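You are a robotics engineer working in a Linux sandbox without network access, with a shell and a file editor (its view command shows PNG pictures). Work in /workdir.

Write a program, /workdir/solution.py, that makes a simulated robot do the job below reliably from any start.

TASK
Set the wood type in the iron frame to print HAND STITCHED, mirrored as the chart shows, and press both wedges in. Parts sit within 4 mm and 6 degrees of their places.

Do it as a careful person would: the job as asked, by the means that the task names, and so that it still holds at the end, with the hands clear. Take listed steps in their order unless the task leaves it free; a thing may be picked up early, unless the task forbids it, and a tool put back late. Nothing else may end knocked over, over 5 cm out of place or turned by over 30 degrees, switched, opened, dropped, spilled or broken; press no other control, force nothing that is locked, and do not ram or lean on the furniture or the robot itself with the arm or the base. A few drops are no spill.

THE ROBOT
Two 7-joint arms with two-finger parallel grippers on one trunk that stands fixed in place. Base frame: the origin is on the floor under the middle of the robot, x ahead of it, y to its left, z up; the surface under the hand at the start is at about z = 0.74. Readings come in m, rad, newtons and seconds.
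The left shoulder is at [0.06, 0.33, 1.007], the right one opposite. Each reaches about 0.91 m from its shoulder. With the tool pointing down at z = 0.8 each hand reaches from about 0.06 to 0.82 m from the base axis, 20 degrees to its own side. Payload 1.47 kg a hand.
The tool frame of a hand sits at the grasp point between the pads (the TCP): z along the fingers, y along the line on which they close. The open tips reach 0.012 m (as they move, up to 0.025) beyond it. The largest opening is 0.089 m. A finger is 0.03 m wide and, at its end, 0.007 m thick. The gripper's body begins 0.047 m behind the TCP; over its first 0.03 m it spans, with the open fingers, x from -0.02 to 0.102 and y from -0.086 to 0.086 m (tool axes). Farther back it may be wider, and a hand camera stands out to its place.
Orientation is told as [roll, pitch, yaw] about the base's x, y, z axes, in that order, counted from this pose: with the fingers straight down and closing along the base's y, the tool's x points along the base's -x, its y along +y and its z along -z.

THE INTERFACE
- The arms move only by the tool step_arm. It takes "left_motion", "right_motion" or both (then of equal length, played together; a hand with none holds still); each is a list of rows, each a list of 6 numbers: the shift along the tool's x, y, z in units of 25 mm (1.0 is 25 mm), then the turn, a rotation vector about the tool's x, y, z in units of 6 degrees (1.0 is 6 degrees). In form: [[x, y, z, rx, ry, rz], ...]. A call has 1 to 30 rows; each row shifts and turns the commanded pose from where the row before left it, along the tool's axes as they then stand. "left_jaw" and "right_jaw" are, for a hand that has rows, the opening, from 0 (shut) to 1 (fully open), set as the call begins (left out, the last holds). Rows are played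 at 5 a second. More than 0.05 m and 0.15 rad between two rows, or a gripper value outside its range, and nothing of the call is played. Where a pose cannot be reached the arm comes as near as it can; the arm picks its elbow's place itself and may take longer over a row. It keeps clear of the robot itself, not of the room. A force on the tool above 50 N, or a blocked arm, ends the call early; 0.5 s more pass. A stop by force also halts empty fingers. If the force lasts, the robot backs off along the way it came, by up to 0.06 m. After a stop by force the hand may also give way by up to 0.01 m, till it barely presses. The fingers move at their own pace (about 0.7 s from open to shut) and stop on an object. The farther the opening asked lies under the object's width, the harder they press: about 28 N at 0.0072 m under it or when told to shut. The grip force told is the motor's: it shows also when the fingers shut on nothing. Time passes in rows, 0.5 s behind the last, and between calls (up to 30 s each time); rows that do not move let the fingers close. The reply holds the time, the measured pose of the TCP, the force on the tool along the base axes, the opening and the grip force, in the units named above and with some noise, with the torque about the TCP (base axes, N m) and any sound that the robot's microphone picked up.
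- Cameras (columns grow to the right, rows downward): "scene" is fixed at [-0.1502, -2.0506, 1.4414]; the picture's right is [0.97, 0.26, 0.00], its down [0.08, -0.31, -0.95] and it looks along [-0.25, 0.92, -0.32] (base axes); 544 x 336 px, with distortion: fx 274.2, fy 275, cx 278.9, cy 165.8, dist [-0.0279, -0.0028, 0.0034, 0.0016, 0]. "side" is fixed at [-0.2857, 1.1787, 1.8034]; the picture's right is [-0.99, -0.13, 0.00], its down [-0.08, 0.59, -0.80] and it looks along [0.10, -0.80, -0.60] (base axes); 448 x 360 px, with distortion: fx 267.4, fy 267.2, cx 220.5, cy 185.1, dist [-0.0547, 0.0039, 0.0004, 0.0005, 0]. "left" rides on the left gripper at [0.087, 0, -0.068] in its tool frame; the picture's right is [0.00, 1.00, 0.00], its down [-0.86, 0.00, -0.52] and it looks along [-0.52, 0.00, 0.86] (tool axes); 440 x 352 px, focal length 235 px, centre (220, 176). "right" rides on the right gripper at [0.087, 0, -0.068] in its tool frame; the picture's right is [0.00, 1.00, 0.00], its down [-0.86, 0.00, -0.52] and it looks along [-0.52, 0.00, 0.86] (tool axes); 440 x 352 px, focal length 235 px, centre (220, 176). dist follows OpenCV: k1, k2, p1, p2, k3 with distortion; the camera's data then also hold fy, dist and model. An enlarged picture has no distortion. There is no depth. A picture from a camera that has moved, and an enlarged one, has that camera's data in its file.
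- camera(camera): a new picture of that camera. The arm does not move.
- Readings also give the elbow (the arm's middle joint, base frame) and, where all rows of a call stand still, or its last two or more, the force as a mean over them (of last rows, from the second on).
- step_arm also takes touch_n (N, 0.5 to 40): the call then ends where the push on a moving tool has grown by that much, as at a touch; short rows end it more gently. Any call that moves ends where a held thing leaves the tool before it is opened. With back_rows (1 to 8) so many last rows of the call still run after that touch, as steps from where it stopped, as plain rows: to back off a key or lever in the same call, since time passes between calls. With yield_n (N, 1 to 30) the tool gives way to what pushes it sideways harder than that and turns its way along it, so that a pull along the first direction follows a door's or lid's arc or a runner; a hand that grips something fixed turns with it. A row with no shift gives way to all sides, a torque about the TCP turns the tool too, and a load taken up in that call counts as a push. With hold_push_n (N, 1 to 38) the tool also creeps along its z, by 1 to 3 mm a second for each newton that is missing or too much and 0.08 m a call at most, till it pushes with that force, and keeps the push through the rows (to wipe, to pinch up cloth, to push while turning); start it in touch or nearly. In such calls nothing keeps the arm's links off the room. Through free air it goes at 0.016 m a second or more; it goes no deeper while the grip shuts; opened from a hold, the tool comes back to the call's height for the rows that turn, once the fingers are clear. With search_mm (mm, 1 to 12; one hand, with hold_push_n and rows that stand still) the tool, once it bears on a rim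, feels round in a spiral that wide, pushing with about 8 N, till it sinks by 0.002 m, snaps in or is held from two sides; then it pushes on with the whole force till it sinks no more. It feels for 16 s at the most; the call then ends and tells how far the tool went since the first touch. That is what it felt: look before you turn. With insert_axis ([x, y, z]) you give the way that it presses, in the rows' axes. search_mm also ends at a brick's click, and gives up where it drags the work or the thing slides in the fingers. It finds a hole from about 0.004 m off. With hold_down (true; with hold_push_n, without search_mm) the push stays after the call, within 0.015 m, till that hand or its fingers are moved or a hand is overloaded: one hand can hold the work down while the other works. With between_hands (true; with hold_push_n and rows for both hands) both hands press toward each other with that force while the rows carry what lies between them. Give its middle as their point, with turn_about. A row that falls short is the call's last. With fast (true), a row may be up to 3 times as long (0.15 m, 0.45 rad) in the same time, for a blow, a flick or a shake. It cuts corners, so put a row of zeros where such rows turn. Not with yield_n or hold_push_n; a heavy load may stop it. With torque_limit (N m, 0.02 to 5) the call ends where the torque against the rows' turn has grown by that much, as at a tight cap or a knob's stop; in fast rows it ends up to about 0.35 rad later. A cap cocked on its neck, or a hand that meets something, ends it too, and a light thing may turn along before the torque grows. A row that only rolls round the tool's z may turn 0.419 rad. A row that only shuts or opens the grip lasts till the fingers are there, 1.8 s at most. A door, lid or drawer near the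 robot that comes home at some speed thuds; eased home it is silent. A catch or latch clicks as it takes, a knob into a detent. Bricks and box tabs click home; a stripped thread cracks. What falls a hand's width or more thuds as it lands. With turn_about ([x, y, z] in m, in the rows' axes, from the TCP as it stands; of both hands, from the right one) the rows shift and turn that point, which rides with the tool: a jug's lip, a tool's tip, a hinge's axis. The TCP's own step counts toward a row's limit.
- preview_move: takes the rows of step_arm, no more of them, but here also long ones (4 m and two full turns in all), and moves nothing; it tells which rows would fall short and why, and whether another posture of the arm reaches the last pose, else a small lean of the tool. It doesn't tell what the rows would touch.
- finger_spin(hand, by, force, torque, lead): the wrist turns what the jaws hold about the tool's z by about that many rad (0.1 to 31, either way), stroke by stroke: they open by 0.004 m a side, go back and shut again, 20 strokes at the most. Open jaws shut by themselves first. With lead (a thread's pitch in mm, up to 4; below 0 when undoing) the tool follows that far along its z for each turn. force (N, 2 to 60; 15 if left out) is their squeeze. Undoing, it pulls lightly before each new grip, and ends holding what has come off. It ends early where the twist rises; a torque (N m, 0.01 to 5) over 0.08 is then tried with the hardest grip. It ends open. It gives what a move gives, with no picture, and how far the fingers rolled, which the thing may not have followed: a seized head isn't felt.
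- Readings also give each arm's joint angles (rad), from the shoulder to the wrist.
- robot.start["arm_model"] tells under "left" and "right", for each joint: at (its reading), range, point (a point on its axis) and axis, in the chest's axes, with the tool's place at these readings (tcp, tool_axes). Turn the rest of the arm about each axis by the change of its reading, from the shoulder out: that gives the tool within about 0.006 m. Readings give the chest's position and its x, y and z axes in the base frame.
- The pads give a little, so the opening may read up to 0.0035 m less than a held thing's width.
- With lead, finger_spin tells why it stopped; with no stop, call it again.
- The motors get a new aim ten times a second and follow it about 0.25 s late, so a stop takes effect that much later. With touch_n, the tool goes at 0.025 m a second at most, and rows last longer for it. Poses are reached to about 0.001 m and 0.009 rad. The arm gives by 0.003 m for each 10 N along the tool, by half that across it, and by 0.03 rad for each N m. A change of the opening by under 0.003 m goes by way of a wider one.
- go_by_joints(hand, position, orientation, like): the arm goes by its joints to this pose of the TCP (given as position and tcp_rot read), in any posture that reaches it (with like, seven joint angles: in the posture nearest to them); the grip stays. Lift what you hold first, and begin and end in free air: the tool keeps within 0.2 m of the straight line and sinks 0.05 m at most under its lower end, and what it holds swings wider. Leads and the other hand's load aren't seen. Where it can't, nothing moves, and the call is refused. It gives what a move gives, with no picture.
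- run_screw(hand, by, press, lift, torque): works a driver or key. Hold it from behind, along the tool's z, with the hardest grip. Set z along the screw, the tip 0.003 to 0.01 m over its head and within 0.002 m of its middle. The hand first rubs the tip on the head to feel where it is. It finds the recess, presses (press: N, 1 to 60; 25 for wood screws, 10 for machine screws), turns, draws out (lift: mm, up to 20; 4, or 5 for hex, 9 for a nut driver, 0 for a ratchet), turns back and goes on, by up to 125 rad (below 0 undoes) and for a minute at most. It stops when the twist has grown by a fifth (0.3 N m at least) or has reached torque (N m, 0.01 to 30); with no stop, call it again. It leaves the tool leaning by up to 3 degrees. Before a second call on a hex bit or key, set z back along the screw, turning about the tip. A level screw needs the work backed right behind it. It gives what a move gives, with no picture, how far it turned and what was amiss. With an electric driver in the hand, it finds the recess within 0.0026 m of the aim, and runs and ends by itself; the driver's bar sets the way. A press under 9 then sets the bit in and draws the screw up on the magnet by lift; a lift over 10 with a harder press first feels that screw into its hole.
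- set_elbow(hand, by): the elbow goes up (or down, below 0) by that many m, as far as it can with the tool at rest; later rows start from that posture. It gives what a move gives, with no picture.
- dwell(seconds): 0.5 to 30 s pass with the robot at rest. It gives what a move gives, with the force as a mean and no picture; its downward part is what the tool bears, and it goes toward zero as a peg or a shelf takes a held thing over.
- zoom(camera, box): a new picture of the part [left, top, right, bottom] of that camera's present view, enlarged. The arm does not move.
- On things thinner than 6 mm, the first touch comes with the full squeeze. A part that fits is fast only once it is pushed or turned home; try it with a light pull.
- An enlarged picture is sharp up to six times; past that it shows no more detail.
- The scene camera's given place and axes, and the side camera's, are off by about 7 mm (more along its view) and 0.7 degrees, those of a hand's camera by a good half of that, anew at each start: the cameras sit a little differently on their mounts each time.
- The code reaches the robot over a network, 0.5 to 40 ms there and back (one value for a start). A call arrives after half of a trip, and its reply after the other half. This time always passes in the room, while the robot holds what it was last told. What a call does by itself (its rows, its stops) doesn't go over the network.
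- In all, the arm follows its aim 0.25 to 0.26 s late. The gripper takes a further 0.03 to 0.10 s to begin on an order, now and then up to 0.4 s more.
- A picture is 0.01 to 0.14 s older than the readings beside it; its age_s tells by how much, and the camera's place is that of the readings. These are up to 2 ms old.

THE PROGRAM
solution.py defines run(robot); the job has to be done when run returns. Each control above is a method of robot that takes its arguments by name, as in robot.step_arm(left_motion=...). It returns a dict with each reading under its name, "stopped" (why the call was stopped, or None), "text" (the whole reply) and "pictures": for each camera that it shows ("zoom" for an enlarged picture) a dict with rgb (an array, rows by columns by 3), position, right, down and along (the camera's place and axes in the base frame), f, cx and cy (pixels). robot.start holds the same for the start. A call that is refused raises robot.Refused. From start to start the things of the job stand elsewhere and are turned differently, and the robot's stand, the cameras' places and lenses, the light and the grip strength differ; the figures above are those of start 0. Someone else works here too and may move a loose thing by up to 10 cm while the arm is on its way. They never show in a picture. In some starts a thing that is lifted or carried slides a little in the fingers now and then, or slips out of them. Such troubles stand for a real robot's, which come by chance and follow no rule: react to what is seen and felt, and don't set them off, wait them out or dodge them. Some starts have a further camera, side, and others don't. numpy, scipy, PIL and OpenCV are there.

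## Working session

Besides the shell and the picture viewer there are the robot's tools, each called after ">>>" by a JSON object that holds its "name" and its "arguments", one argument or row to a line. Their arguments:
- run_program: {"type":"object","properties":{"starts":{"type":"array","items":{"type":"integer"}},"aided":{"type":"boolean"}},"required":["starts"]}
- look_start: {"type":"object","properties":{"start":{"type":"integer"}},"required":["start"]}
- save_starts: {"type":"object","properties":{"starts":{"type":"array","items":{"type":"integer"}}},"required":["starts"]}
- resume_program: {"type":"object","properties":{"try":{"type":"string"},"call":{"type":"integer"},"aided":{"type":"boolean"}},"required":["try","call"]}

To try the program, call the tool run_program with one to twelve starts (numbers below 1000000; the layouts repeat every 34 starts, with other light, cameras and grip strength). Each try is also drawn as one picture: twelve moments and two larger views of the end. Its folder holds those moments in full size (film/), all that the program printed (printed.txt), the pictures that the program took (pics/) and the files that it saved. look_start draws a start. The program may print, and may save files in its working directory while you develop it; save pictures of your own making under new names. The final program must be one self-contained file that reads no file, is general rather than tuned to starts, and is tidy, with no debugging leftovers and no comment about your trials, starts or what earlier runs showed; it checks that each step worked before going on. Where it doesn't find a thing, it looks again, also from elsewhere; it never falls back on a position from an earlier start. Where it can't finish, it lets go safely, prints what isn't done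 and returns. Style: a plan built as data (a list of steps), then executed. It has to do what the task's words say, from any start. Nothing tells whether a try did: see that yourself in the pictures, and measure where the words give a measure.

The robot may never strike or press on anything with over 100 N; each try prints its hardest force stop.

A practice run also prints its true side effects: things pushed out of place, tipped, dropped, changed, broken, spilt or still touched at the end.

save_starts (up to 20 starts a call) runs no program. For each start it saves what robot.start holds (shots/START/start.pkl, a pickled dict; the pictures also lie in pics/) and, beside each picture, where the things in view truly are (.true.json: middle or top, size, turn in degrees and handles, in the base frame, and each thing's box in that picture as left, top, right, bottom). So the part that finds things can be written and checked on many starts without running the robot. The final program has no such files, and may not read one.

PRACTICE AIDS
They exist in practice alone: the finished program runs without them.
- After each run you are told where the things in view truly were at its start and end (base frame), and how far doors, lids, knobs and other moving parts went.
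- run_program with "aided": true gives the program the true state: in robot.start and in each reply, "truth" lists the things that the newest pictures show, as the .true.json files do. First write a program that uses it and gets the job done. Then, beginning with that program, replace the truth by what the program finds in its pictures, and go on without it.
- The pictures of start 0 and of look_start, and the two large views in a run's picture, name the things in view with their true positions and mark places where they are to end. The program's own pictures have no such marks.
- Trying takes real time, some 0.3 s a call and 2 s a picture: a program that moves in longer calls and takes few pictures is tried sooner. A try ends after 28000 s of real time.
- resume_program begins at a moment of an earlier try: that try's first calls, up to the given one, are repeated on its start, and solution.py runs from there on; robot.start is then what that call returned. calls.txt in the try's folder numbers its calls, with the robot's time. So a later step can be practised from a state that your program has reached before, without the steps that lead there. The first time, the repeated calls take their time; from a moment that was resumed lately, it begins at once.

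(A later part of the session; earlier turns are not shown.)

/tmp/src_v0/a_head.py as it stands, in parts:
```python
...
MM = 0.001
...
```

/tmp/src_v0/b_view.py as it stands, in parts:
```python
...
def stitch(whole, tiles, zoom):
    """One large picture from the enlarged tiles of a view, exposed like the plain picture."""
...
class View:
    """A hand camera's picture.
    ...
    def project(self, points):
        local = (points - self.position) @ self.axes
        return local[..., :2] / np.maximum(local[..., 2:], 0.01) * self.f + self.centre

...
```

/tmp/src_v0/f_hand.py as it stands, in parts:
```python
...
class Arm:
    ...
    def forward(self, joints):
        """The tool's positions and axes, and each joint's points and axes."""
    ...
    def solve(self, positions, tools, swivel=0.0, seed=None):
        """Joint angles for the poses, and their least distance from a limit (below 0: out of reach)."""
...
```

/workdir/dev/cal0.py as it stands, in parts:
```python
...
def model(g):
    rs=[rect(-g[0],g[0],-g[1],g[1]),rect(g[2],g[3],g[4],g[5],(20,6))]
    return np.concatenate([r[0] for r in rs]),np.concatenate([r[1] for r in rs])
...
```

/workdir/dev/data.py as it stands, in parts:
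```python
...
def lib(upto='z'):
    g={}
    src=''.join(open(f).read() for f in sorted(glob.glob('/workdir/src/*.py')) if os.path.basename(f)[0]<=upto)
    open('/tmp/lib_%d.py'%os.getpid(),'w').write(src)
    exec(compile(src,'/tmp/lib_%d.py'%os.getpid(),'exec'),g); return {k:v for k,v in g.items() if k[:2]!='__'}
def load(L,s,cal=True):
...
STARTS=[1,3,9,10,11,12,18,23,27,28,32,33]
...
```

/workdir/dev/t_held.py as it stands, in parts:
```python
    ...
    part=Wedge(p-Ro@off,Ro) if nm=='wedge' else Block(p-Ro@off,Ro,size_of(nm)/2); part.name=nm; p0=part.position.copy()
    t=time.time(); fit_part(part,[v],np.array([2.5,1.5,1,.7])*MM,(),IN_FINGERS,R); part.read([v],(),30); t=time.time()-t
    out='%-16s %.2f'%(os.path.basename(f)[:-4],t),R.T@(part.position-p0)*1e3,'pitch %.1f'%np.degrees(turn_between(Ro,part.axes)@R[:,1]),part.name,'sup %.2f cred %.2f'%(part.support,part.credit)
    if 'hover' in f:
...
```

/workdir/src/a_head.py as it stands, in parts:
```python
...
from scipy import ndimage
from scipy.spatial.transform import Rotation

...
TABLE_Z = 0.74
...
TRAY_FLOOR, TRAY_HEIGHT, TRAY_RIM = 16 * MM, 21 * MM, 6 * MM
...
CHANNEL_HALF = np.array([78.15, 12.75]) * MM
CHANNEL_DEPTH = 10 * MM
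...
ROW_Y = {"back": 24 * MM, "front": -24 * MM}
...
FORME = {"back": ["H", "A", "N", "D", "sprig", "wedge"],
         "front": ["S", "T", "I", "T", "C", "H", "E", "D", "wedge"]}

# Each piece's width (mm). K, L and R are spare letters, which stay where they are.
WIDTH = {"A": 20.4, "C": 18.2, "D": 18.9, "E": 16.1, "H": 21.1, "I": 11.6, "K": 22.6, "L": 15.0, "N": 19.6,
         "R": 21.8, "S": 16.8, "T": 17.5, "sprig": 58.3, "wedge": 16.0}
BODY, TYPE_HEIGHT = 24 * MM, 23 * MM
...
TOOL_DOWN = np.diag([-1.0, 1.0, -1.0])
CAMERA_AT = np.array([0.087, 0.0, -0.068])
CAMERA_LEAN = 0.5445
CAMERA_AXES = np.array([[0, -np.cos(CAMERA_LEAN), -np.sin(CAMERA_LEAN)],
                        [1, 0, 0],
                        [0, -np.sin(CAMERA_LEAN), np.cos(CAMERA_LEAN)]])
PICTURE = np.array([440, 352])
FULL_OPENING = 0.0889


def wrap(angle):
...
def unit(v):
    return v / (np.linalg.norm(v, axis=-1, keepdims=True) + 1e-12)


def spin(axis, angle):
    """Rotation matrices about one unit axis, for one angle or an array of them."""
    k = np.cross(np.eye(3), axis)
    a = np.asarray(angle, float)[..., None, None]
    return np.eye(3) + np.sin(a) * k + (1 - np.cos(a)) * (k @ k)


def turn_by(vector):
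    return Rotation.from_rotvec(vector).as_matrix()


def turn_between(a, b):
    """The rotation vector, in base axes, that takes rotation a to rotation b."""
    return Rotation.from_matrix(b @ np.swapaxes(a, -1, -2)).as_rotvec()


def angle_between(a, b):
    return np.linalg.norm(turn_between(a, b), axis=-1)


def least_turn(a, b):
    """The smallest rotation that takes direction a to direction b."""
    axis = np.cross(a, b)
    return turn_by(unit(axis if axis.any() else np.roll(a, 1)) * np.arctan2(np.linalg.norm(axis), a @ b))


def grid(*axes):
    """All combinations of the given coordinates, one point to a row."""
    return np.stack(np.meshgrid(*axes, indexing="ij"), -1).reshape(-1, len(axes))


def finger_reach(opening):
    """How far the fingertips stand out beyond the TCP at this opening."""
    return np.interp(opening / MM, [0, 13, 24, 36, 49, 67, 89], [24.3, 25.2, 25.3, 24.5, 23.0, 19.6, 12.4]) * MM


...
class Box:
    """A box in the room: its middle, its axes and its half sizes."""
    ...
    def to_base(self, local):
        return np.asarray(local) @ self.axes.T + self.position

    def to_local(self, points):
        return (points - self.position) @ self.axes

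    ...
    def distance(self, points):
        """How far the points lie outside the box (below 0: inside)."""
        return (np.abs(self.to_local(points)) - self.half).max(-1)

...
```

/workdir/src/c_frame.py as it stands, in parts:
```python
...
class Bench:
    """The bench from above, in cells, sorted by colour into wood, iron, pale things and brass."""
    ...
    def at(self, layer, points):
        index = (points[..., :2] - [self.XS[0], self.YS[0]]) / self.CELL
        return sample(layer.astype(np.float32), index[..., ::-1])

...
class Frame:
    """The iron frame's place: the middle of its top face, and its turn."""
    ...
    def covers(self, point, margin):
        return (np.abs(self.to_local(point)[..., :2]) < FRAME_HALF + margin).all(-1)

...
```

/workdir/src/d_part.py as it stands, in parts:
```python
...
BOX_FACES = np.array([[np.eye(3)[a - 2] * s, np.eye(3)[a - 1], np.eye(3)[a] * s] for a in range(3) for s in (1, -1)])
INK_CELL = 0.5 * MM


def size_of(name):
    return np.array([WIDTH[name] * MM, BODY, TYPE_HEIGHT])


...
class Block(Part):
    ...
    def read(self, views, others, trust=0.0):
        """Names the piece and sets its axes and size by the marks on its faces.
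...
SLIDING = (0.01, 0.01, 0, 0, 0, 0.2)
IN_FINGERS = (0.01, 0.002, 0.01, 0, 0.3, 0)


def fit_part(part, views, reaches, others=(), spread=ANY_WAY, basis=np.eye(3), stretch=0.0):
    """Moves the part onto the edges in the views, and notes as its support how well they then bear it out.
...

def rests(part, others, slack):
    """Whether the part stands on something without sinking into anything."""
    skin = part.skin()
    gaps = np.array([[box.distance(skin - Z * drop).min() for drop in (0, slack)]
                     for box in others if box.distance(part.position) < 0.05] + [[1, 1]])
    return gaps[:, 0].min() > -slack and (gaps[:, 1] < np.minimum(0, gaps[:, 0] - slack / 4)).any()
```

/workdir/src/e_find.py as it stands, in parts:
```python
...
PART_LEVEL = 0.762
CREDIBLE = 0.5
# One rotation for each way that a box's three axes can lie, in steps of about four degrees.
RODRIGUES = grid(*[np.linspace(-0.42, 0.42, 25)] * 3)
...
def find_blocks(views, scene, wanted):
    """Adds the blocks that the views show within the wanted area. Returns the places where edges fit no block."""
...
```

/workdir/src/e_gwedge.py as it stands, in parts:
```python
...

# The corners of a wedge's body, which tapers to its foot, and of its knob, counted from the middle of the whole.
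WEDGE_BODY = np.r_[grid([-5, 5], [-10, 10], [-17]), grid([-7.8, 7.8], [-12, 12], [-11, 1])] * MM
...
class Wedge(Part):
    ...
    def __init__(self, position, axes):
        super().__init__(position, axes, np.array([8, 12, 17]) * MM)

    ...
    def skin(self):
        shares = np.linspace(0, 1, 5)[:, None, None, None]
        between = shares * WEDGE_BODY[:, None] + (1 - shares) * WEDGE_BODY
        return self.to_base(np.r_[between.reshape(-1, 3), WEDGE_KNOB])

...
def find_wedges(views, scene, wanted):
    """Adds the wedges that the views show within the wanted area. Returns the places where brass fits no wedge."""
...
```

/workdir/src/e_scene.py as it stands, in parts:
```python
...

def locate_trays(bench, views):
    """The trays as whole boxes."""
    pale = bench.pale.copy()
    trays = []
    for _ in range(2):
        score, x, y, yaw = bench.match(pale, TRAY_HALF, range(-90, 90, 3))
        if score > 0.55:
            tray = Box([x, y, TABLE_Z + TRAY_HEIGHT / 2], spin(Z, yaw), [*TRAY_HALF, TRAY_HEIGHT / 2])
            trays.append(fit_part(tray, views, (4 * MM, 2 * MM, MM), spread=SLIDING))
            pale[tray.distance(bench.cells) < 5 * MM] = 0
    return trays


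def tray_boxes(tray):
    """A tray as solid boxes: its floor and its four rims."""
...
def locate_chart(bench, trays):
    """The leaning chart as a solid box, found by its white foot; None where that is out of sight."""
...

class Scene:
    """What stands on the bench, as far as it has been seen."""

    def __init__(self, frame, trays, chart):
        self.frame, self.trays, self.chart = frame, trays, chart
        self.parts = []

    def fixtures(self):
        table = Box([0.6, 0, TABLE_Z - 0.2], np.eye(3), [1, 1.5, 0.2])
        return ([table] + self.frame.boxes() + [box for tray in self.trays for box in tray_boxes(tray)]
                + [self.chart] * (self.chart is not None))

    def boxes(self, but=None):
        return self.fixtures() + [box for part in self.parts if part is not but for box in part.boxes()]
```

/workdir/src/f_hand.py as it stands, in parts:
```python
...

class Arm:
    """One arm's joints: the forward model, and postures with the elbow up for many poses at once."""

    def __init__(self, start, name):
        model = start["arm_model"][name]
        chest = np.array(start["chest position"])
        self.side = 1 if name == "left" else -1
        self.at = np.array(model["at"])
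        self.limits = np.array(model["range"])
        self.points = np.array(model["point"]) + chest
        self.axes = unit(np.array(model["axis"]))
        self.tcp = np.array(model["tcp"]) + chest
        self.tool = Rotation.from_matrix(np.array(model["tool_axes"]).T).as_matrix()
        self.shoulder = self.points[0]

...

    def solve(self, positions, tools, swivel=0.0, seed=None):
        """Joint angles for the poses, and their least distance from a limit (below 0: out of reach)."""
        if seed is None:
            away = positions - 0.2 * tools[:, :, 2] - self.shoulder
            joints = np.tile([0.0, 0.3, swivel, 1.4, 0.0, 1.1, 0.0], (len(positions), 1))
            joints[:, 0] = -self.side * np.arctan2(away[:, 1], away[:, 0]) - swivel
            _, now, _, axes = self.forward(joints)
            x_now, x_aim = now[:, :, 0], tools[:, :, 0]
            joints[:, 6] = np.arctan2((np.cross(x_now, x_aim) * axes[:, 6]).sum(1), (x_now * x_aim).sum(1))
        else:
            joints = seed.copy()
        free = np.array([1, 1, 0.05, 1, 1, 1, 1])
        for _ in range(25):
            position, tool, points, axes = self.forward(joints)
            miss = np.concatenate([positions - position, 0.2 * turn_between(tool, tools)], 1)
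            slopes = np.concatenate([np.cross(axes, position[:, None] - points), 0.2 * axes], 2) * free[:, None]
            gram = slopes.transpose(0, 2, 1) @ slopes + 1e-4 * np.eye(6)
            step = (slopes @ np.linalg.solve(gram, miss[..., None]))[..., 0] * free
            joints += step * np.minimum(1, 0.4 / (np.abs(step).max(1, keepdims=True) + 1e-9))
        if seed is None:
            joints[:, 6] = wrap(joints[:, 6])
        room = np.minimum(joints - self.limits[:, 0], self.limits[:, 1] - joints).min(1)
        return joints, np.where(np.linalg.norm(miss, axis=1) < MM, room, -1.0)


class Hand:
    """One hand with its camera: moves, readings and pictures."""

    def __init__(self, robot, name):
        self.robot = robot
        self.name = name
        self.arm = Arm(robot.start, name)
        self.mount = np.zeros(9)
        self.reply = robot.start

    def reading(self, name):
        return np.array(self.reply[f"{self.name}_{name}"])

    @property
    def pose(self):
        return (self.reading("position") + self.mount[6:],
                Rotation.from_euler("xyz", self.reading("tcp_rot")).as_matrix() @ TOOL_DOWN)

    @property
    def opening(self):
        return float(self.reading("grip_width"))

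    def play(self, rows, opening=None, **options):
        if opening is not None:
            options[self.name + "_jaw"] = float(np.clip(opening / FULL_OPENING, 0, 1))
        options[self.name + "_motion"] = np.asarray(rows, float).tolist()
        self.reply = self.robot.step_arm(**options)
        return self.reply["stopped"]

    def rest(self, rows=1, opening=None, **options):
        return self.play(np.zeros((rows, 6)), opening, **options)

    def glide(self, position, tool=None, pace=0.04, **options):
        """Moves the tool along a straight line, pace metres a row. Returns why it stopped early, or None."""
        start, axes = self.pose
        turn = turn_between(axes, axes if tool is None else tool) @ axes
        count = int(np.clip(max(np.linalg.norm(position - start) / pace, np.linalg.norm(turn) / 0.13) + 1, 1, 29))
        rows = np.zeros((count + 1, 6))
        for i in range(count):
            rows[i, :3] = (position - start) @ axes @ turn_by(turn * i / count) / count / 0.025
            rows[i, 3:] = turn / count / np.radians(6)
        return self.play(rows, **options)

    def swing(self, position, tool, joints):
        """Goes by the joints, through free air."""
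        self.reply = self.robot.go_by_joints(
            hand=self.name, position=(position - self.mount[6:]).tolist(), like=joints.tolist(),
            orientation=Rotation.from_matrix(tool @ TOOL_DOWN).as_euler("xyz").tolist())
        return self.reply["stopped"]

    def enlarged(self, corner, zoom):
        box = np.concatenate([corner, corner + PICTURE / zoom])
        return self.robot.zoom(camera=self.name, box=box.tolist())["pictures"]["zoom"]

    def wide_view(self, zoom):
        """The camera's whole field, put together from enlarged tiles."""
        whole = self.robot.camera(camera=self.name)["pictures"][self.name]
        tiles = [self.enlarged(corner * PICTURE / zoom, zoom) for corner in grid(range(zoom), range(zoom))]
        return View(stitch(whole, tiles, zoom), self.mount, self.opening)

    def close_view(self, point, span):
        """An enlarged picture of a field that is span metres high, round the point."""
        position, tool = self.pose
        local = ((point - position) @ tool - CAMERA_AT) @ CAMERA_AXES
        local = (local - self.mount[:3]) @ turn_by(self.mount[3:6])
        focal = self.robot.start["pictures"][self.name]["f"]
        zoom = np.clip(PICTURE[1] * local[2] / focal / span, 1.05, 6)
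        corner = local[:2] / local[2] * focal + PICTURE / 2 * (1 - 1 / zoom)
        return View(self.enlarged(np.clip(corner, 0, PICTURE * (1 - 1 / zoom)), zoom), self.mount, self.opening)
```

View /workdir/v/m1.png

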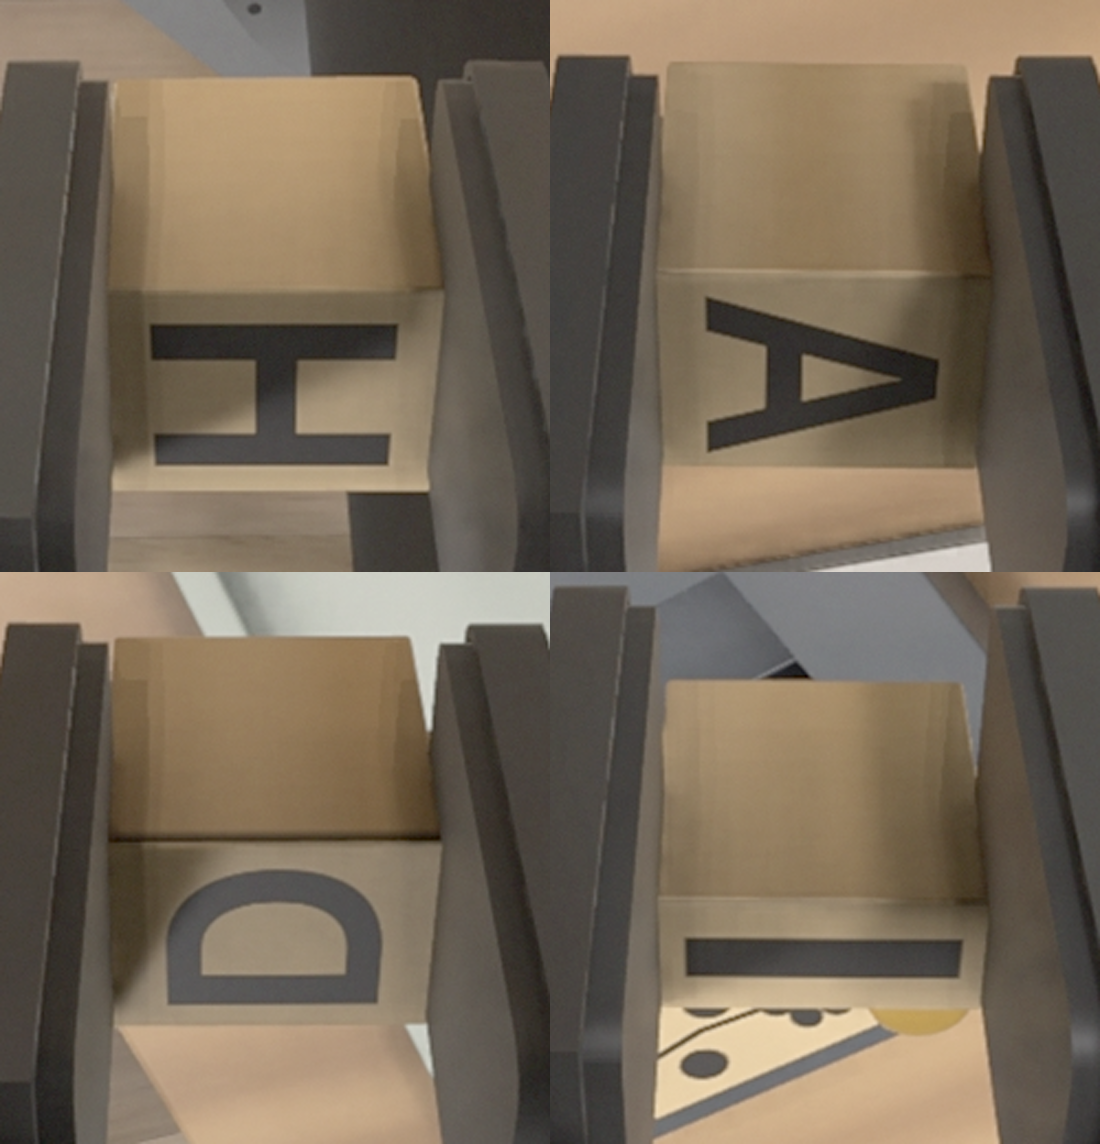

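```bash
cd /workdir && python - <<'EOF'
s=open('src/d_part.py').read()
s=s.replace("IN_FINGERS = (0.01, 0.002, 0.01, 0, 0.3, 0)\n","SLIPPING = (0, 0, 0.01, 0, 0.1, 0)\nIN_FINGERS = (0, 0.002, 0.01, 0, 0.1, 0)\n")
s=s.replace('''def rests(part, others, slack):''','''def fit_held(part, view, tool):
    """The held part as the view shows it, allowing for a slip between the fingers; None where nothing fits."""
    def trial(slip, swing):
        guess = part.at(part.position + tool[:, 2] * slip, turn_by(tool[:, 1] * swing) @ part.axes)
        fit_part(guess, [view], (2 * MM, 1.2 * MM), (), SLIPPING, tool)
        fit_part(guess, [view], (0.8 * MM, 0.6 * MM), (), IN_FINGERS, tool).read([view], (), trust=np.inf)
        moved = np.linalg.norm(guess.position - part.position) + 0.03 * angle_between(guess.axes, part.axes)
        return guess.credit - 12 * moved, guess

    slips = np.array([0, -3, 3, 6, 9, 12]) * MM
    score, best = max((trial(*start) for start in grid(slips, [0, -0.2, 0.2])), key=lambda found: found[0])
    return best if best.credit > CREDIBLE else None


def rests(part, others, slack):''')
s=s.replace("trust=np.inf","trust=1000")
s=s.replace("INK_CELL = 0.5 * MM\n","INK_CELL = 0.5 * MM\nCREDIBLE = 0.5\n")
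open('src/d_part.py','w').write(s)
s=open('src/e_find.py').read().replace("CREDIBLE = 0.5\n",""); open('src/e_find.py','w').write(s)
s=open('dev/t_held.py').read()
s=s.replace("fit_part(part,[v],np.array([2.5,1.5,1,.7])*MM,(),IN_FINGERS,R); part.read([v],(),30);","part.support=0; part=fit_held(part,v,R) or part;")
s=s.replace("out='%-16s","out='L' if mount[2]<0 else 'R','%-16s")
open('dev/t_held.py','w').write(s)
EOF
python dev/t_held.py | sort -s -k1,1
```

```text
L 01_H_held        0.37 [-0.   -0.31 -2.09] pitch 1.9 H sup 0.56 cred 0.86
L 02_H_hover       0.37 [-0.   -0.07 -1.29] pitch -0.5 H sup 0.75 cred 1.05 frame [-0.12  0.44] -2.1 1.00 y -0.18
L 04_A_held        0.36 [-0.    0.98 -0.42] pitch -0.2 A sup 0.74 cred 1.02
L 05_A_hover       0.36 [0.   0.27 0.37] pitch 0.1 A sup 0.84 cred 1.14 frame [-0.    0.33] -2.6 0.95 y 0.49
L 10_D_held        0.36 [-0.   -0.08  0.11] pitch 0.2 D sup 0.59 cred 0.76
L 11_D_hover       0.34 [ 0.   -0.29  1.74] pitch -0.6 D sup 0.72 cred 0.96 frame [-0.69  0.12] -0.7 1.00 y -0.03
L 16_wedge_held    0.02 [-0.   -0.13 11.79] pitch -0.1 wedge sup 0.56 cred 0.56
L 17_wedge_hover   0.02 [-0.    0.14 11.59] pitch 12.2 wedge sup 0.65 cred 0.65 frame [-0.   -0.82] -1.2 0.70 y -0.22
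L 26_I_held        0.31 [ 0.   -0.09 -0.39] pitch -0.6 I sup 0.76 cred 0.98
L 27_I_hover       0.31 [ 0.   -0.03  0.31] pitch 0.9 I sup 0.90 cred 1.14 frame [ 0.83 -0.12] -0.7 0.92 y -0.53
L 32_C_held        0.37 [-0.    0.35  0.58] pitch -0.3 C sup 0.88 cred 1.16
L 33_C_hover       0.35 [0.   0.03 1.01] pitch -0.2 C sup 0.91 cred 1.14 frame [ 0.52 -0.22] -4.7 0.91 y 0.45
L 38_E_held        0.34 [-0.   -0.56 -1.47] pitch -0.9 E sup 0.63 cred 0.66
L 39_E_hover       0.37 [-0.    0.42  0.93] pitch -0.8 E sup 0.86 cred 1.13 frame [-0.   -0.01] -1.0 0.62 y -0.39
L 41_D_held        0.35 [-0.   -0.22 -0.31] pitch -0.4 D sup 0.61 cred 0.86
L 42_D_hover       0.34 [0.   0.35 0.61] pitch 0.3 D sup 0.79 cred 1.09 frame [-0.   -0.25] -3.0 0.50 y -0.96
R 07_N_held        0.34 [-0.   -0.23  0.2 ] pitch 0.0 N sup 0.65 cred 0.95
R 08_N_hover       0.36 [ 0.   -0.21 -0.67] pitch -1.1 N sup 0.84 cred 1.14 frame [-3.32  0.4 ] -4.2 0.86 y -0.92
R 13_sprig_held    0.38 [-0.    0.13 -0.69] pitch -0.6 sprig sup 0.87 cred 1.17
R 14_sprig_hover   0.39 [ 0.   -0.39 -0.94] pitch -0.4 sprig sup 0.88 cred 1.18 frame [ 0.   -0.47] -1.7 1.00 y -0.48
R 20_S_held        0.31 [ 0.   -0.34  0.85] pitch -0.9 S sup 0.93 cred 1.20
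R 21_S_hover       0.30 [0.   0.15 1.09] pitch 0.5 S sup 0.85 cred 1.05 frame [0.83 0.37] 0.6 0.85 y -0.10
R 23_T_held        0.31 [ 0.   -0.32  5.78] pitch -0.0 T sup 0.87 cred 1.09
R 24_T_hover       0.30 [ 0.   -0.34  5.46] pitch 0.3 T sup 0.82 cred 1.00 frame [ 0.83 -0.14] 5.6 0.97 y 0.88
R 29_T_held        0.34 [-0.   -0.23 -1.49] pitch -1.8 T sup 0.81 cred 0.95
R 30_T_hover       0.35 [-0.   -0.34 -1.96] pitch -0.3 T sup 0.87 cred 1.05 frame [-2.84 -0.1 ] 1.9 0.70 y 0.46
R 35_H_held        0.33 [-0.   -0.01 -0.35] pitch 2.1 H sup 0.74 cred 1.04
R 36_H_hover       0.36 [ 0.   -0.41 -0.36] pitch -0.7 H sup 0.90 cred 1.20 frame [ 0.76 -0.19] 0.2 0.88 y 0.33
R 44_wedge_held    0.13 [ 0.   -0.3   1.16] pitch 0.4 wedge sup 0.91 cred 0.91
R 45_wedge_hover   0.12 [-0.   -0.39  0.87] pitch 1.4 wedge sup 0.84 cred 0.84 frame [ 0.   -0.56] -0.1 0.50 y -0.49
```

```bash
cd /workdir && python - <<'EOF'
s=open('src/f_hand.py').read()
s=s[:s.index('class Hand:')]
s=s.replace('''        self.limits = np.array(model["range"])
''','''        self.limits = np.array(model["range"])
        self.limits[3, 0] = STRAIGHTEST_ELBOW
''').replace('''class Arm:''','''STRAIGHTEST_ELBOW = 0.62


class Arm:''').replace('''    def solve(self, positions, tools, swivel=0.0, seed=None):''','''    def solve(self, positions, tools, seed=None):''').replace('[0.0, 0.3, swivel, 1.4, 0.0, 1.1, 0.0]','[0.0, 0.3, 0.0, 1.4, 0.0, 1.1, 0.0]').replace(' - swivel\n','\n').replace('for _ in range(25):','for _ in range(20 if seed is None else 8):')
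s+='''class Hand:
    """One hand with its camera: moves, readings and pictures. load is the part it holds, in the tool's frame."""

    def __init__(self, robot, name):
        self.robot = robot
        self.name = name
        self.arm = Arm(robot.start, name)
        self.focal = robot.start["pictures"][name]["f"]
        self.reply = robot.start
        self.mount = np.zeros(9)
        self.wood = None
        self.load = None
        self.off_centre = [0.0]
        self.snaps = 0

    def reading(self, name):
        return np.array(self.reply[f"{self.name}_{name}"])

    @property
    def pose(self):
        return (self.reading("position") + self.mount[6:],
                Rotation.from_euler("xyz", self.reading("tcp_rot")).as_matrix() @ TOOL_DOWN)

    @property
    def opening(self):
        return float(self.reading("grip_width"))

    @property
    def held(self):
        """The load where it is in the room."""
        position, tool = self.pose
        return self.load.at(position + tool @ self.load.position, tool @ self.load.axes)

    def note_held(self, part):
        """Takes the part as the load. The fingers centre it, so a steady offset across them is the camera's."""
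        position, tool = self.pose
        self.load = part.at((part.position - position) @ tool, tool.T @ part.axes)
        self.load.position[1] = np.median(self.off_centre)

    def pose_for(self, position, axes):
        """The tool pose that gives the load this pose."""
        tool = axes @ self.load.axes.T
        return position - tool @ self.load.position, tool

    def play(self, rows, opening=None, **options):
        if opening is not None:
            options[self.name + "_jaw"] = float(np.clip(opening / FULL_OPENING, 0, 1))
        options[self.name + "_motion"] = np.asarray(rows, float).tolist()
        self.reply = self.robot.step_arm(**options)
        self.snaps += any("heard" in line and "snap" in line for line in self.reply["text"].splitlines())
        return self.reply["stopped"]

    def rest(self, rows=1, opening=None, **options):
        return self.play(np.zeros((rows, 6)), opening, **options)

    def follow(self, positions, tools, **options):
        """Moves the tool through these poses, one to a row. Returns why it stopped early, or None."""
        start, axes = self.pose
        before = np.r_[[axes], tools[:-1]]
        shifts = np.einsum("nc,nck->nk", np.diff(np.r_[[start], positions], axis=0), before)
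        turns = Rotation.from_matrix(before.transpose(0, 2, 1) @ tools).as_rotvec()
        rows = np.r_[np.c_[shifts / ROW_SHIFT, turns / ROW_TURN], np.zeros((1, 6))]
        for first in range(0, len(rows), 30):
            if self.play(rows[first:first + 30], **options):
                return self.reply["stopped"]
        return None

    def glide(self, position, tool=None, pace=0.025, **options):
        """Moves the tool along a straight line, pace metres a row. Returns why it stopped early, or None."""
        start, axes = self.pose
        turn = turn_between(axes, axes if tool is None else tool)
        count = int(max(np.linalg.norm(position - start) / pace, np.linalg.norm(turn) / 0.1)) + 1
        shares = np.linspace(0, 1, count + 1)[1:, None]
        return self.follow(start + shares * (position - start), turn_by(shares * turn) @ axes, **options)

    def swing(self, position, tool):
        """Goes by the joints, high over the bench."""
        joints = self.arm.solve(position[None], tool[None])[0][0]
        self.reply = self.robot.go_by_joints(
            hand=self.name, position=(position - self.mount[6:]).tolist(), like=joints.tolist(),
            orientation=Rotation.from_matrix(tool @ TOOL_DOWN).as_euler("xyz").tolist())
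        self.rest(1, FULL_OPENING)

    def raise_elbow(self):
        """Brings the elbow back on top where it has drifted to one side."""
        _, pitch, swivel, *_ = self.reading("joint angles")
        if abs(np.sin(pitch) * swivel) > 0.15:
            self.reply = self.robot.set_elbow(hand=self.name, by=0.1)

    def view(self, zoom, point=None):
        """The camera's whole field, made sharp by enlarged tiles: everywhere, or only round the point."""
        whole = self.robot.camera(camera=self.name)["pictures"][self.name]
        corners = grid(range(zoom), range(zoom)) * PICTURE
        if point is not None:
            pixel = View(whole, self.mount, self.opening, self.wood).project(point)
            corners = [np.clip(np.round(pixel * zoom - PICTURE / 2), 0, PICTURE * (zoom - 1))]
        boxes = [(np.r_[corner, corner + PICTURE] / zoom).tolist() for corner in corners]
        tiles = [self.robot.zoom(camera=self.name, box=box)["pictures"]["zoom"] for box in boxes]
        gap = self.opening + (3 * MM if self.load else 0)
        return View(stitch(whole, tiles, zoom), self.mount, gap, self.wood)


'''
s=s.replace('''        self.focal = robot.start["pictures"][name]["f"]
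''','')
open('src/f_hand.py','w').write(s)
s=open('src/a_head.py').read()
s=s.replace("FULL_OPENING = 0.0889\n","FULL_OPENING = 0.0889\nROW_SHIFT, ROW_TURN = 0.025, np.radians(6)\n")
open('src/a_head.py','w').write(s)

s=open('src/e_scene.py').read()
s=s[:s.index('class Scene:')]+'''class Slot:
    """A piece's place in the forme. Type is packed against the right end; a wedge fills what is left."""

    def __init__(self, row, index):
        self.row, self.index, self.name = row, index, FORME[row][index]
        right = CHANNEL_HALF[0] - sum(WIDTH[name] for name in FORME[row][:index]) * MM
        left, height = right - WIDTH[self.name] * MM, TYPE_HEIGHT
        if self.name == "wedge":
            left, height = -CHANNEL_HALF[0], 2 * WEDGE_HALF[2]
        self.place = np.array([(left + right) / 2, ROW_Y[row], height / 2 - CHANNEL_DEPTH])
        self.turns = spin(Z, [0, np.pi] if self.name == "wedge" else [0])

    def __str__(self):
        return f"{self.name} (place {self.index + 1} from the right in the {self.row} row)"

    def holds(self, part, frame):
        close = (np.abs(frame.to_local(part.position) - self.place) < np.array([3.5, 2, 2]) * MM).all()
        return (part.name == self.name and close
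                and angle_between(frame.axes @ self.turns, part.axes).min() < np.radians(5))


SLOTS = {row: [Slot(row, index) for index in range(len(names))] for row, names in FORME.items()}


class Scene:
    """What stands on the bench, as far as it has been seen. misses are tool poses at which a move went wrong."""

    def __init__(self):
        self.frame = self.chart = None
        self.trays, self.parts, self.misses = [], [], []

    def obstacles(self, but=None):
        """All boxes but the table and the trays' floors."""
        return (self.frame.boxes() + [rim for tray in self.trays for rim in tray_boxes(tray)[1:]]
                + [self.chart] * (self.chart is not None)
                + [box for part in self.parts if part is not but for box in part.boxes()])

    def boxes(self, but=None):
        return [TABLE] + [tray_boxes(tray)[0] for tray in self.trays] + self.obstacles(but)

    @property
    def ceiling(self):
        """The height above which the hands are clear of all parts."""
        return max([TABLE_Z + 0.05] + [part.corners()[:, 2].max() for part in self.parts]) + 15 * MM

    def on_frame(self):
        return [part for part in self.parts if self.frame.covers(part.skin(), -2 * MM).any()]

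    def move_frame(self, frame):
        """Gives the frame a new place; what lies on it goes along."""
        for part in self.on_frame() if self.frame else []:
            if self.frame.covers(part.position, 0):
                part.position = frame.to_base(self.frame.to_local(part.position))
                part.axes = frame.axes @ self.frame.axes.T @ part.axes
        self.frame = frame

    def row(self, row):
        """The pieces that are set in this row, from its right end up to the first gap."""
        pieces = (next((part for part in self.parts if slot.holds(part, self.frame)), None) for slot in SLOTS[row])
        return list(itertools.takewhile(bool, pieces))

    def loose(self):
        """The parts that are neither set nor known as spare letters."""
        done = [part for row in FORME for part in self.row(row)]
        return [part for part in self.parts if part not in done and not (part.name in SPARES and part.sure)]

    def strays(self):
        """What lies in or on the frame without being set there."""
        done = [part for row in FORME for part in self.row(row)]
        return [part for part in self.on_frame() if part not in done]


'''
s=s.replace('''def locate_trays(bench, views):''','''TABLE = Box([0.6, 0, TABLE_Z - 0.2], np.eye(3), [1, 1.5, 0.2])


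def locate_trays(bench, views):''')
open('src/e_scene.py','w').write(s)
s=open('src/e_gwedge.py').read()
s=s.replace("super().__init__(position, axes, np.array([8, 12, 17]) * MM)","super().__init__(position, axes, WEDGE_HALF)")
s=s.replace("# The corners of a wedge's body,","WEDGE_HALF = np.array([8, 12, 17]) * MM\n# The corners of a wedge's body,")
open('src/e_gwedge.py','w').write(s)
s=open('src/a_head.py').read()
s=s.replace('''# Each piece's width (mm). K, L and R are spare letters, which stay where they are.
''','''SPARES = ("K", "L", "R")

# Each piece's width (mm).
''').replace('''"wedge"]}

SPARES''','''"wedge"]}
SPARES''')
open('src/a_head.py','w').write(s)
EOF
cat > src/g_plan.py <<'EOF'
# ---------------------------------------------------------------- room for the hand

def hand_shape(width, opening, load=None):
    """The hand as boxes along the tool's axes (middles, half sizes), its fingers anywhere between two openings."""
    tip, near, far = np.array([finger_reach(width), width / 2, opening / 2]) / MM
    finger = np.array([[[-15, near, tip - 20], [15, far + 7, tip]],
                       [[-15, near, tip - 45], [15, far + 14, tip - 18]],
                       [[-17, near, -50], [17, far + 30, tip - 38]]])
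    body = [[[-20, -86, -77], [102, 86, -47]], [[-45, -60, -200], [110, 60, -77]]]
    spans = np.r_[finger, finger * [1, -1, 1], body] * MM
    if load:
        spans = np.r_[spans, [[load.corners().min(0), load.corners().max(0)]]]
    return spans.mean(1), np.abs(spans[:, 1] - spans[:, 0]) / 2


def lowest(shape, tools):
    """How far above the TCP the shape's lowest point lies."""
    up = tools[..., 2, :]
    return (up @ shape[0].T - np.abs(up) @ shape[1].T).min(-1)


def way_out(tool):
    """The direction closest to straight up in which open fingers slide off a part."""
    return unit(Z - tool[:, 1] * tool[2, 1])


def clearance(shape, positions, tool, boxes):
    """How far the shape stays from the boxes, for each position of the tool, by the best separating plane."""
    if not boxes:
        return np.ones(len(positions))
    middles, halves = shape
    sides = np.array([box.axes.T for box in boxes]) @ tool
    own = np.broadcast_to(np.eye(3), sides.shape)
    crossed = np.cross(own[:, :, None], sides[:, None]).reshape(-1, 9, 3)
    crossed[np.linalg.norm(crossed, axis=2) < 1e-3] = X
    normals = np.concatenate([own, sides, unit(crossed)], 1)
    radii = np.einsum("bnk,bk->bn", np.abs(normals @ sides.transpose(0, 2, 1)), [box.half for box in boxes])
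    middle = np.einsum("bnc,bc->bn", normals, np.array([box.position for box in boxes]) @ tool)
    apart = (middle[..., None] - normals @ middles.T) - (normals @ (positions @ tool).T).transpose(2, 0, 1)[..., None]
    return (np.abs(apart) - radii[..., None] - np.abs(normals) @ halves.T).max(2).min((1, 2))


def within_reach(shape, position, tool, boxes):
    """The boxes that the shape could meet if the tool moved a little from this pose."""
    return [box for box in boxes if box.distance(position) < 0.25
            and clearance(shape, position[None], tool, [box])[0] < 0.04]


def crowding(room, margin):
    """What it costs to work with so little room."""
    return np.where(room < margin, np.inf, (np.maximum(4.5 * MM - room, 0) / (2.2 * MM)) ** 2)


def postures(arm, positions, tools, scene):
    """The arm's joints for the poses, and a cost that is infinite where it cannot work there."""
    joints, room = arm.solve(positions, tools)
    room = np.minimum(room, arm.solve(positions + 0.06 * Z, tools, joints)[1])
    wrists = arm.forward(joints)[2][:, 4]
    fine = (room > 0.15) & (wrists[:, 2] > TABLE_Z + 0.125) & (positions[:, 1] * arm.side > -0.25)
    if scene.chart:
        fine &= scene.chart.distance(wrists) > 0.07
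    costs = np.where(fine, 3 * np.maximum(0.4 - room, 0), np.inf)
    for position, tool in scene.misses:
        costs += (np.linalg.norm(positions - position, axis=1) < 0.03) * (1 + 3 * (angle_between(tools, tool) < 0.2))
    return joints, costs


def look_pose(target, distance, heading, slant):
    """The tool pose whose camera looks at the target from that distance, slanting from straight down."""
    tool = spin(Z, heading) @ spin(Y, CAMERA_LEAN - slant) @ TOOL_DOWN
    return target - tool @ (CAMERA_AXES[:, 2] * distance + CAMERA_AT), tool


def viewpoints(arm, point, distance, scene, first_heading):
    """Up to four safe poses, with their joints, that see the point from directions as different as can be."""
    headings, slants = grid(first_heading + np.radians(range(0, 360, 15)), [0.8, 0.55, 0.3, 0.1]).T
    positions, tools = look_pose(point, distance, headings, slants)
    joints, costs = postures(arm, positions, tools, scene)
    shape = hand_shape(0.03, FULL_OPENING)
    fine = np.isfinite(costs) & (positions[:, 2] + lowest(shape, tools) > scene.ceiling)
    for i in np.flatnonzero(fine) if scene.chart else []:
        fine[i] = clearance(shape, positions[i:i + 1], tools[i], [scene.chart])[0] > 0.02
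    rays = tools @ CAMERA_AXES[:, 2]
    apart = np.where(fine, 2 + slants, 0)
    chosen = []
    while len(chosen) < 4 and apart.max() > 0.15:
        chosen.append(apart.argmax())
        apart = np.minimum(apart, np.linalg.norm(rays - rays[chosen[-1]], axis=1))
    return [(positions[i], tools[i], joints[i]) for i in sorted(chosen, key=lambda i: joints[i, 6])]


def course(hand, position, tool, joints, shape, scene, pace):
    """Poses, one to a row, that lead through free air to this pose; None where the chart or the reach forbids it.

    The hand keeps its lowest point on a straight line, or arches over it, and turns as its joints would turn it.
    """
    start, axes = hand.pose
    now = hand.reading("joint angles")
    floors = start[2] + lowest(shape, axes), position[2] + lowest(shape, tool)

    def path(shares, arch):
        seeds = now + shares[:, None] * (joints - now)
        tools = hand.arm.forward(seeds)[1]
        tools[0], tools[-1] = axes, tool
        places = start + shares[:, None] * (position - start)
        places[:, 2] = np.interp(shares, [0, 1], floors) - lowest(shape, tools) + arch * np.sin(np.pi * shares)
        return places, tools, seeds

    fine = np.linspace(0, 1, 41)
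    for arch in (0, 0.05, 0.12, 0.22):
        places, tools, seeds = path(fine, arch)
        room = [clearance(shape, p[None], t, [scene.chart] * (scene.chart is not None))[0]
                for p, t in zip(places, tools)]
        if min(room) >= min(0.02, room[0] - MM, room[-1] - MM) and hand.arm.solve(places, tools, seeds)[1].min() > -0.2:
            steps = np.maximum(np.linalg.norm(np.diff(places, axis=0), axis=1) / pace,
                               angle_between(tools[:-1], tools[1:]) / 0.135)
            rows = np.r_[0, np.cumsum(steps + 1e-6)]
            places, tools, _ = path(np.interp(np.linspace(0, rows[-1], int(rows[-1]) + 2), rows, fine), arch)
            return places[1:], tools[1:]
    return None


# ---------------------------------------------------------------- picking and placing

# A way to hold a part: the tool's axes and a choice of places for the TCP, both in the part's frame, with their costs.
Grip = namedtuple("Grip", "turn width offsets costs")
# A grip that this hand can take from this opening and in this posture.
Hold = namedtuple("Hold", "hand grip opening joints")
# Poses that all have the same face up, with their costs; final ones lie in the forme.
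Stance = namedtuple("Stance", "positions axes costs final")
# One pick and place. end is the part where it is put, joints the posture there.
Transfer = namedtuple("Transfer", "cost hold offset end joints final")

MOST_TILT = np.radians(63)
RELEASE_GAP = 7 * MM
HEADINGS = np.radians(range(0, 360, 30))


@functools.cache
def grips_for(name):
    """Every grip in which the pads lie well on two opposite faces."""
    middle, half, closings = np.zeros(3), size_of(name) / 2, np.eye(3)
    if name == "wedge":
        middle, half, closings = np.array([0, 0, -5]) * MM, np.array([7.8, 12, 6]) * MM, (X, Y)
    tips = grid(np.arange(-36, 37, 2), [0], np.arange(-27, 16, 2)) * MM
    grips = []
    for across in closings:
        width = 2 * half @ across
        face = grid(*[[0] if skip else np.linspace(-0.92, 0.92, 12) * size for size, skip in zip(half, across)])
        area = 4 * np.prod(half) / (width / 2) / MM ** 2
        for sign, angle in itertools.product((1, -1), np.radians(range(0, 360, 15))):
            along = spin(across, angle) @ np.roll(across, 1)
            turn = np.column_stack([np.cross(sign * across, along), sign * across, along])
            x, _, z = np.moveaxis(face @ turn - tips[:, None], -1, 0)
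            covered = (np.abs(x) < 14 * MM) & (z < -MM) & (z > -28 * MM)
            contact = covered.mean(1) * area
            lever = np.linalg.norm(covered @ face, axis=1) / np.maximum(covered.sum(1), 1)
            costs = 90 / np.maximum(contact, 1) + lever / 0.02 + np.abs(tips[:, 0]) / 0.06
            keep = (contact > 38) & (z.min(1) > -60 * MM) & (tips[:, 2] < (face @ turn)[:, 2].max())
            grips.append(Grip(turn, width, middle + (tips[keep] - finger_reach(width) * Z) @ turn.T, costs[keep]))
    return grips


def tilt_of(tool):
    return np.arccos(np.clip(-tool[2, 2], -1, 1))


def holds_for(part, hands, scene, boxes, margin):
    """The ways in which the hands can take the part from where it lies among these boxes."""
    boxes = [box for box in boxes if box.distance(part.position) < 0.2]
    grips = [grip for grip in grips_for(part.name)
             if tilt_of(part.axes @ grip.turn) < MOST_TILT and abs(part.axes[2] @ grip.turn[:, 1]) < 0.72]
    tools = part.axes @ np.array([grip.turn for grip in grips])
    middles = part.to_base([grip.offsets[grip.costs.argmin()] for grip in grips])
    reached = [(hand, *postures(hand.arm, middles, tools, scene)) for hand in hands]
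    holds = []
    for i, (grip, tool) in enumerate(zip(grips, tools)):
        able = [(hand, joints[i], costs[i]) for hand, joints, costs in reached if np.isfinite(costs[i])]
        near = within_reach(hand_shape(grip.width, grip.width + 0.01), middles[i], tool, boxes) if able else []
        for slack, worry in ((10 * MM, 0), (5 * MM, 1.5)) if able else ():
            shape = hand_shape(grip.width, grip.width + slack)
            offsets, costs = grip.offsets, grip.costs + worry + (tilt_of(tool) / 0.6) ** 2 + 4 * tool[2, 1] ** 2
            room = np.ones(len(offsets))
            for step in (0, 12 * MM, 28 * MM):
                room = np.minimum(room, clearance(shape, part.to_base(offsets) + way_out(tool) * step, tool, near))
                offsets, costs, room = offsets[room >= margin], costs[room >= margin], room[room >= margin]
            costs = costs + crowding(room, margin)
            holds += [Hold(hand, Grip(grip.turn, grip.width, offsets, costs + cost), grip.width + slack, joints)
                      for hand, joints, cost in able if len(offsets)]
    return holds


def present_hold(hand):
    """The hold that the hand has on its load."""
    turn = hand.load.axes.T
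    grip = Grip(turn, hand.opening, -(turn @ hand.load.position)[None], np.zeros(1))
    return Hold(hand, grip, hand.opening, hand.reading("joint angles"))


def is_buried(part, scene):
    """Whether another part lies over this one."""
    over = [box for other in scene.parts if other is not part for box in other.boxes()]
    room = clearance((np.zeros((1, 3)), part.half[None]), part.position + np.outer([0, 6, 14], Z) * MM, part.axes, over)
    return room.min() < min(room[0], 0) - 2.5 * MM


def slot_stance(slot, frame):
    count = len(slot.turns)
    return Stance(np.tile(frame.to_base(slot.place), (count, 1)), frame.axes @ slot.turns, np.zeros(count), True)


def open_spots(part, hands, scene, goal, but):
    """Level spots in the open and well within the bench's edges, with their costs as a stop on the way to the goal."""
    spots = grid(np.arange(0.3, 0.8, 0.015), np.arange(-0.5, 0.5, 0.015), [TABLE_Z])
    for tray in scene.trays:
        spots[tray.distance(spots + 0.01 * Z) < 0, 2] += TRAY_FLOOR
    things = [box.corners() for box in scene.trays + scene.frame.boxes()] + [[p.position] for p in scene.parts]
    borders = ConvexHull(np.concatenate(things)[:, :2]).equations
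    inside = (spots[:, :2] @ borders[:, :2].T + borders[:, 2]).max(1) < -0.025
    room = np.min([box.distance(spots + 2 * MM * Z) for box in scene.obstacles(but)], 0) - part.half.max()
    arm = min((hand.arm for hand in hands), key=lambda arm: np.linalg.norm(goal - arm.shoulder))
    stretch = np.linalg.norm((spots - arm.shoulder)[:, :2], axis=1)
    costs = (3 * (np.linalg.norm(spots - part.position, axis=1) + np.linalg.norm(spots - goal, axis=1)
                  - np.linalg.norm(goal - part.position))
             + 60 * np.maximum(0.06 - room, 0) + 40 * np.clip(stretch - 0.62, 0, 0.1)
             + 4 * (spots[:, 1] * arm.side < -0.2))
    costs[~inside | (room < 0.022)] = np.inf
    chosen, left = [], costs.copy()
    while len(chosen) < 20 and np.isfinite(left.min()):
        chosen.append(left.argmin())
        left[np.linalg.norm(spots - spots[chosen[-1]], axis=1) < 0.05] = np.inf
    return spots[chosen], costs[chosen]


def work_left(part):
    """A guess at what it still costs to set a part that rests like this."""
    return 7 + 10 * (1 - np.round(part.axes[2, 2]))


def open_stances(part, hands, scene, goal, but=None):
    """The ways to put the part down in the open, one for each face that it can rest on."""
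    spots, costs = open_spots(part, hands, scene, goal, but)
    spot, heading = grid(range(len(spots)), range(len(HEADINGS))).astype(int).T
    stances = []
    for up in (Z, X, -X) if part.name == "wedge" else (Z, X, -X, Y, -Y, -Z):
        axes = spin(Z, HEADINGS) @ least_turn(up, Z)
        awkward = 0.25 * angle_between(axes, scene.frame.axes) if up[2] > 0 else 0.6 * (1 + axes[:, 0, 2])
        stances.append(Stance(spots[spot] + Z * (np.abs(up) @ part.half), axes[heading],
                              costs[spot] + awkward[heading], False))
    return stances if len(spots) else []


def transfers(part, holds, stances, scene, boxes, margin):
    """Ways to bring the part from these holds into these stances, the promising ones first."""
    pairs = []
    for hold, stance in itertools.product(holds, stances):
        tool = stance.axes[0] @ hold.grip.turn
        tilt = tilt_of(tool)
        if tilt < (np.radians(35) if stance.final else MOST_TILT + 0.1) and abs(tool[2, 1]) < 0.1:
            cost = 3 + (tilt / (0.16 if stance.final else 0.6)) ** 2
            ahead = 0 if stance.final else work_left(part.at(part.position, stance.axes[0]))
            pairs.append((cost + ahead + hold.grip.costs.min(), cost, hold, stance))
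    for _, cost, hold, stance in sorted(pairs, key=lambda pair: pair[0]):
        turn, width, offsets, grip_costs = hold.grip
        shape = hand_shape(width, width + RELEASE_GAP)
        tools = stance.axes @ turn
        middles = stance.positions + stance.axes @ offsets[grip_costs.argmin()]
        joints, costs = postures(hold.hand.arm, middles, tools, scene)
        costs += stance.costs + 0.15 * np.abs(joints - hold.joints).max(1)
        for i in np.argsort(costs)[:min(10, np.isfinite(costs).sum())]:
            near = within_reach(shape, middles[i], tools[i], boxes)
            room = clearance(shape, stance.positions[i] + offsets @ stance.axes[i].T, tools[i], near)
            total = grip_costs + crowding(room, margin)
            if np.isfinite(total.min()):
                yield Transfer(cost + costs[i] + total.min(), hold, offsets[total.argmin()],
                               part.at(stance.positions[i], stance.axes[i]), joints[i], stance.final)
                break


def best_transfer(part, holds, stances, scene, margin):
    """The best of the first few ways to bring the part into one of the stances, or None."""
    found = itertools.islice(transfers(part, holds, stances, scene, scene.boxes(but=part), margin), 5)
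    return min(found, key=lambda move: move.cost + (0 if move.final else work_left(move.end)), default=None)


def plan_transfers(part, slot, hands, scene, margin):
    """A cheap series of transfers that ends with the part in the slot; empty if none is found."""
    boxes, goal = scene.boxes(but=part), slot_stance(slot, scene.frame)
    order = itertools.count()
    queue = [(0, next(order), part, [])]
    for _ in range(12):
        if not queue:
            break
        _, _, state, moves = heapq.heappop(queue)
        if moves and moves[-1].final:
            return moves
        holds = holds_for(state, hands, scene, boxes, margin)
        found = list(itertools.islice(transfers(state, holds, [goal], scene, boxes, margin), 5))
        if min((move.cost for move in found), default=np.inf) > 10:
            stances = open_stances(state, hands, scene, goal.positions[0], but=part)
            found += itertools.islice(transfers(state, holds, stances, scene, boxes, margin), 5)
        for move in found:
            cost = sum(step.cost for step in moves + [move]) + (0 if move.final else 1.3 * work_left(move.end))
            heapq.heappush(queue, (cost, next(order), move.end, moves + [move]))
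    return next((moves for *_, moves in sorted(queue) if moves[-1].final), [])


EOF
sed -i 's/^from scipy.spatial.transform import Rotation/from scipy.spatial import ConvexHull\nfrom scipy.spatial.transform import Rotation/' src/a_head.py
cat > dev/mkscene.py <<'EOF'
import sys,time; sys.path.insert(0,'dev')
from data import *
L=lib('g'); globals().update(L)
for s in [int(a) for a in sys.argv[1:]] or STARTS:
    vs,mounts=load(L,s); t=time.time()
    sc=Scene(); sc.frame=Frame(*pickle.load(open(f'data/{s}.pkl.cal','rb'))[1])
    sv=[v for v in vs if v.kind=='survey']
    sc.trays=locate_trays(Bench(sv,.758),sv); sc.chart=locate_chart(Bench(sv,.74),sc.trays)
    w=lambda p:(sc.chart is None or sc.chart.distance(p)>0)&(abs(p[:,1])<.62)
    pz=find_blocks(vs,sc,w); pw=find_wedges(vs,sc,w)
    print(s,'%.1f s'%(time.time()-t),''.join(sorted(p.name[0] for p in sc.parts)),'unsure',[(p.name,round(p.lead)) for p in sc.parts if not p.sure],len(pz),pw)
    b=lambda b:b and (b.position,b.axes,b.half)
    pickle.dump((sc.frame.values,[b(t) for t in sc.trays],b(sc.chart),[(b(p),p.name,p.lead) for p in sc.parts]),open(f'data/{s}.scene','wb'))
EOF
sh dev/all.sh dev/mkscene.py
```

```text
1 22.3 s ADDEHHIKLNRSTTTsww unsure [('T', 7), ('T', 1)] 35 []
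3 26.2 s ACDDEHHIKLNRSTTsww unsure [] 35 [array([ 0.7 , -0.6 ,  0.76])]
9 30.0 s ACDDEHHIKLNRSTTsww unsure [] 35 []
10 25.2 s ACDDEHHIKLNRSTTsww unsure [('A', 7)] 35 []
11 23.7 s ACDDHHIKLLNRSTTsww unsure [('I', 11), ('L', 8)] 35 []
12 22.4 s ACDDEHHIKLNRSTTsww unsure [('E', 6)] 35 []
18 29.4 s ACDDEHHIIIKLNRTTsww unsure [('E', 5), ('I', 2), ('I', 4)] 35 []
23 21.0 s ACDDEHHIKLNRSTTsww unsure [('H', 1), ('E', 8)] 35 []
27 17.4 s ACDDEHHIKLNRSTTsww unsure [('E', 1), ('N', 4)] 35 []
28 24.3 s ACDDEHHIKLNRSTTsww unsure [] 35 []
32 20.1 s ACDDEHHIKLNRSTTsww unsure [('T', 1), ('H', 1)] 35 []
33 23.4 s ACDDEHHIKLNRSTTsww unsure [] 35 []
```

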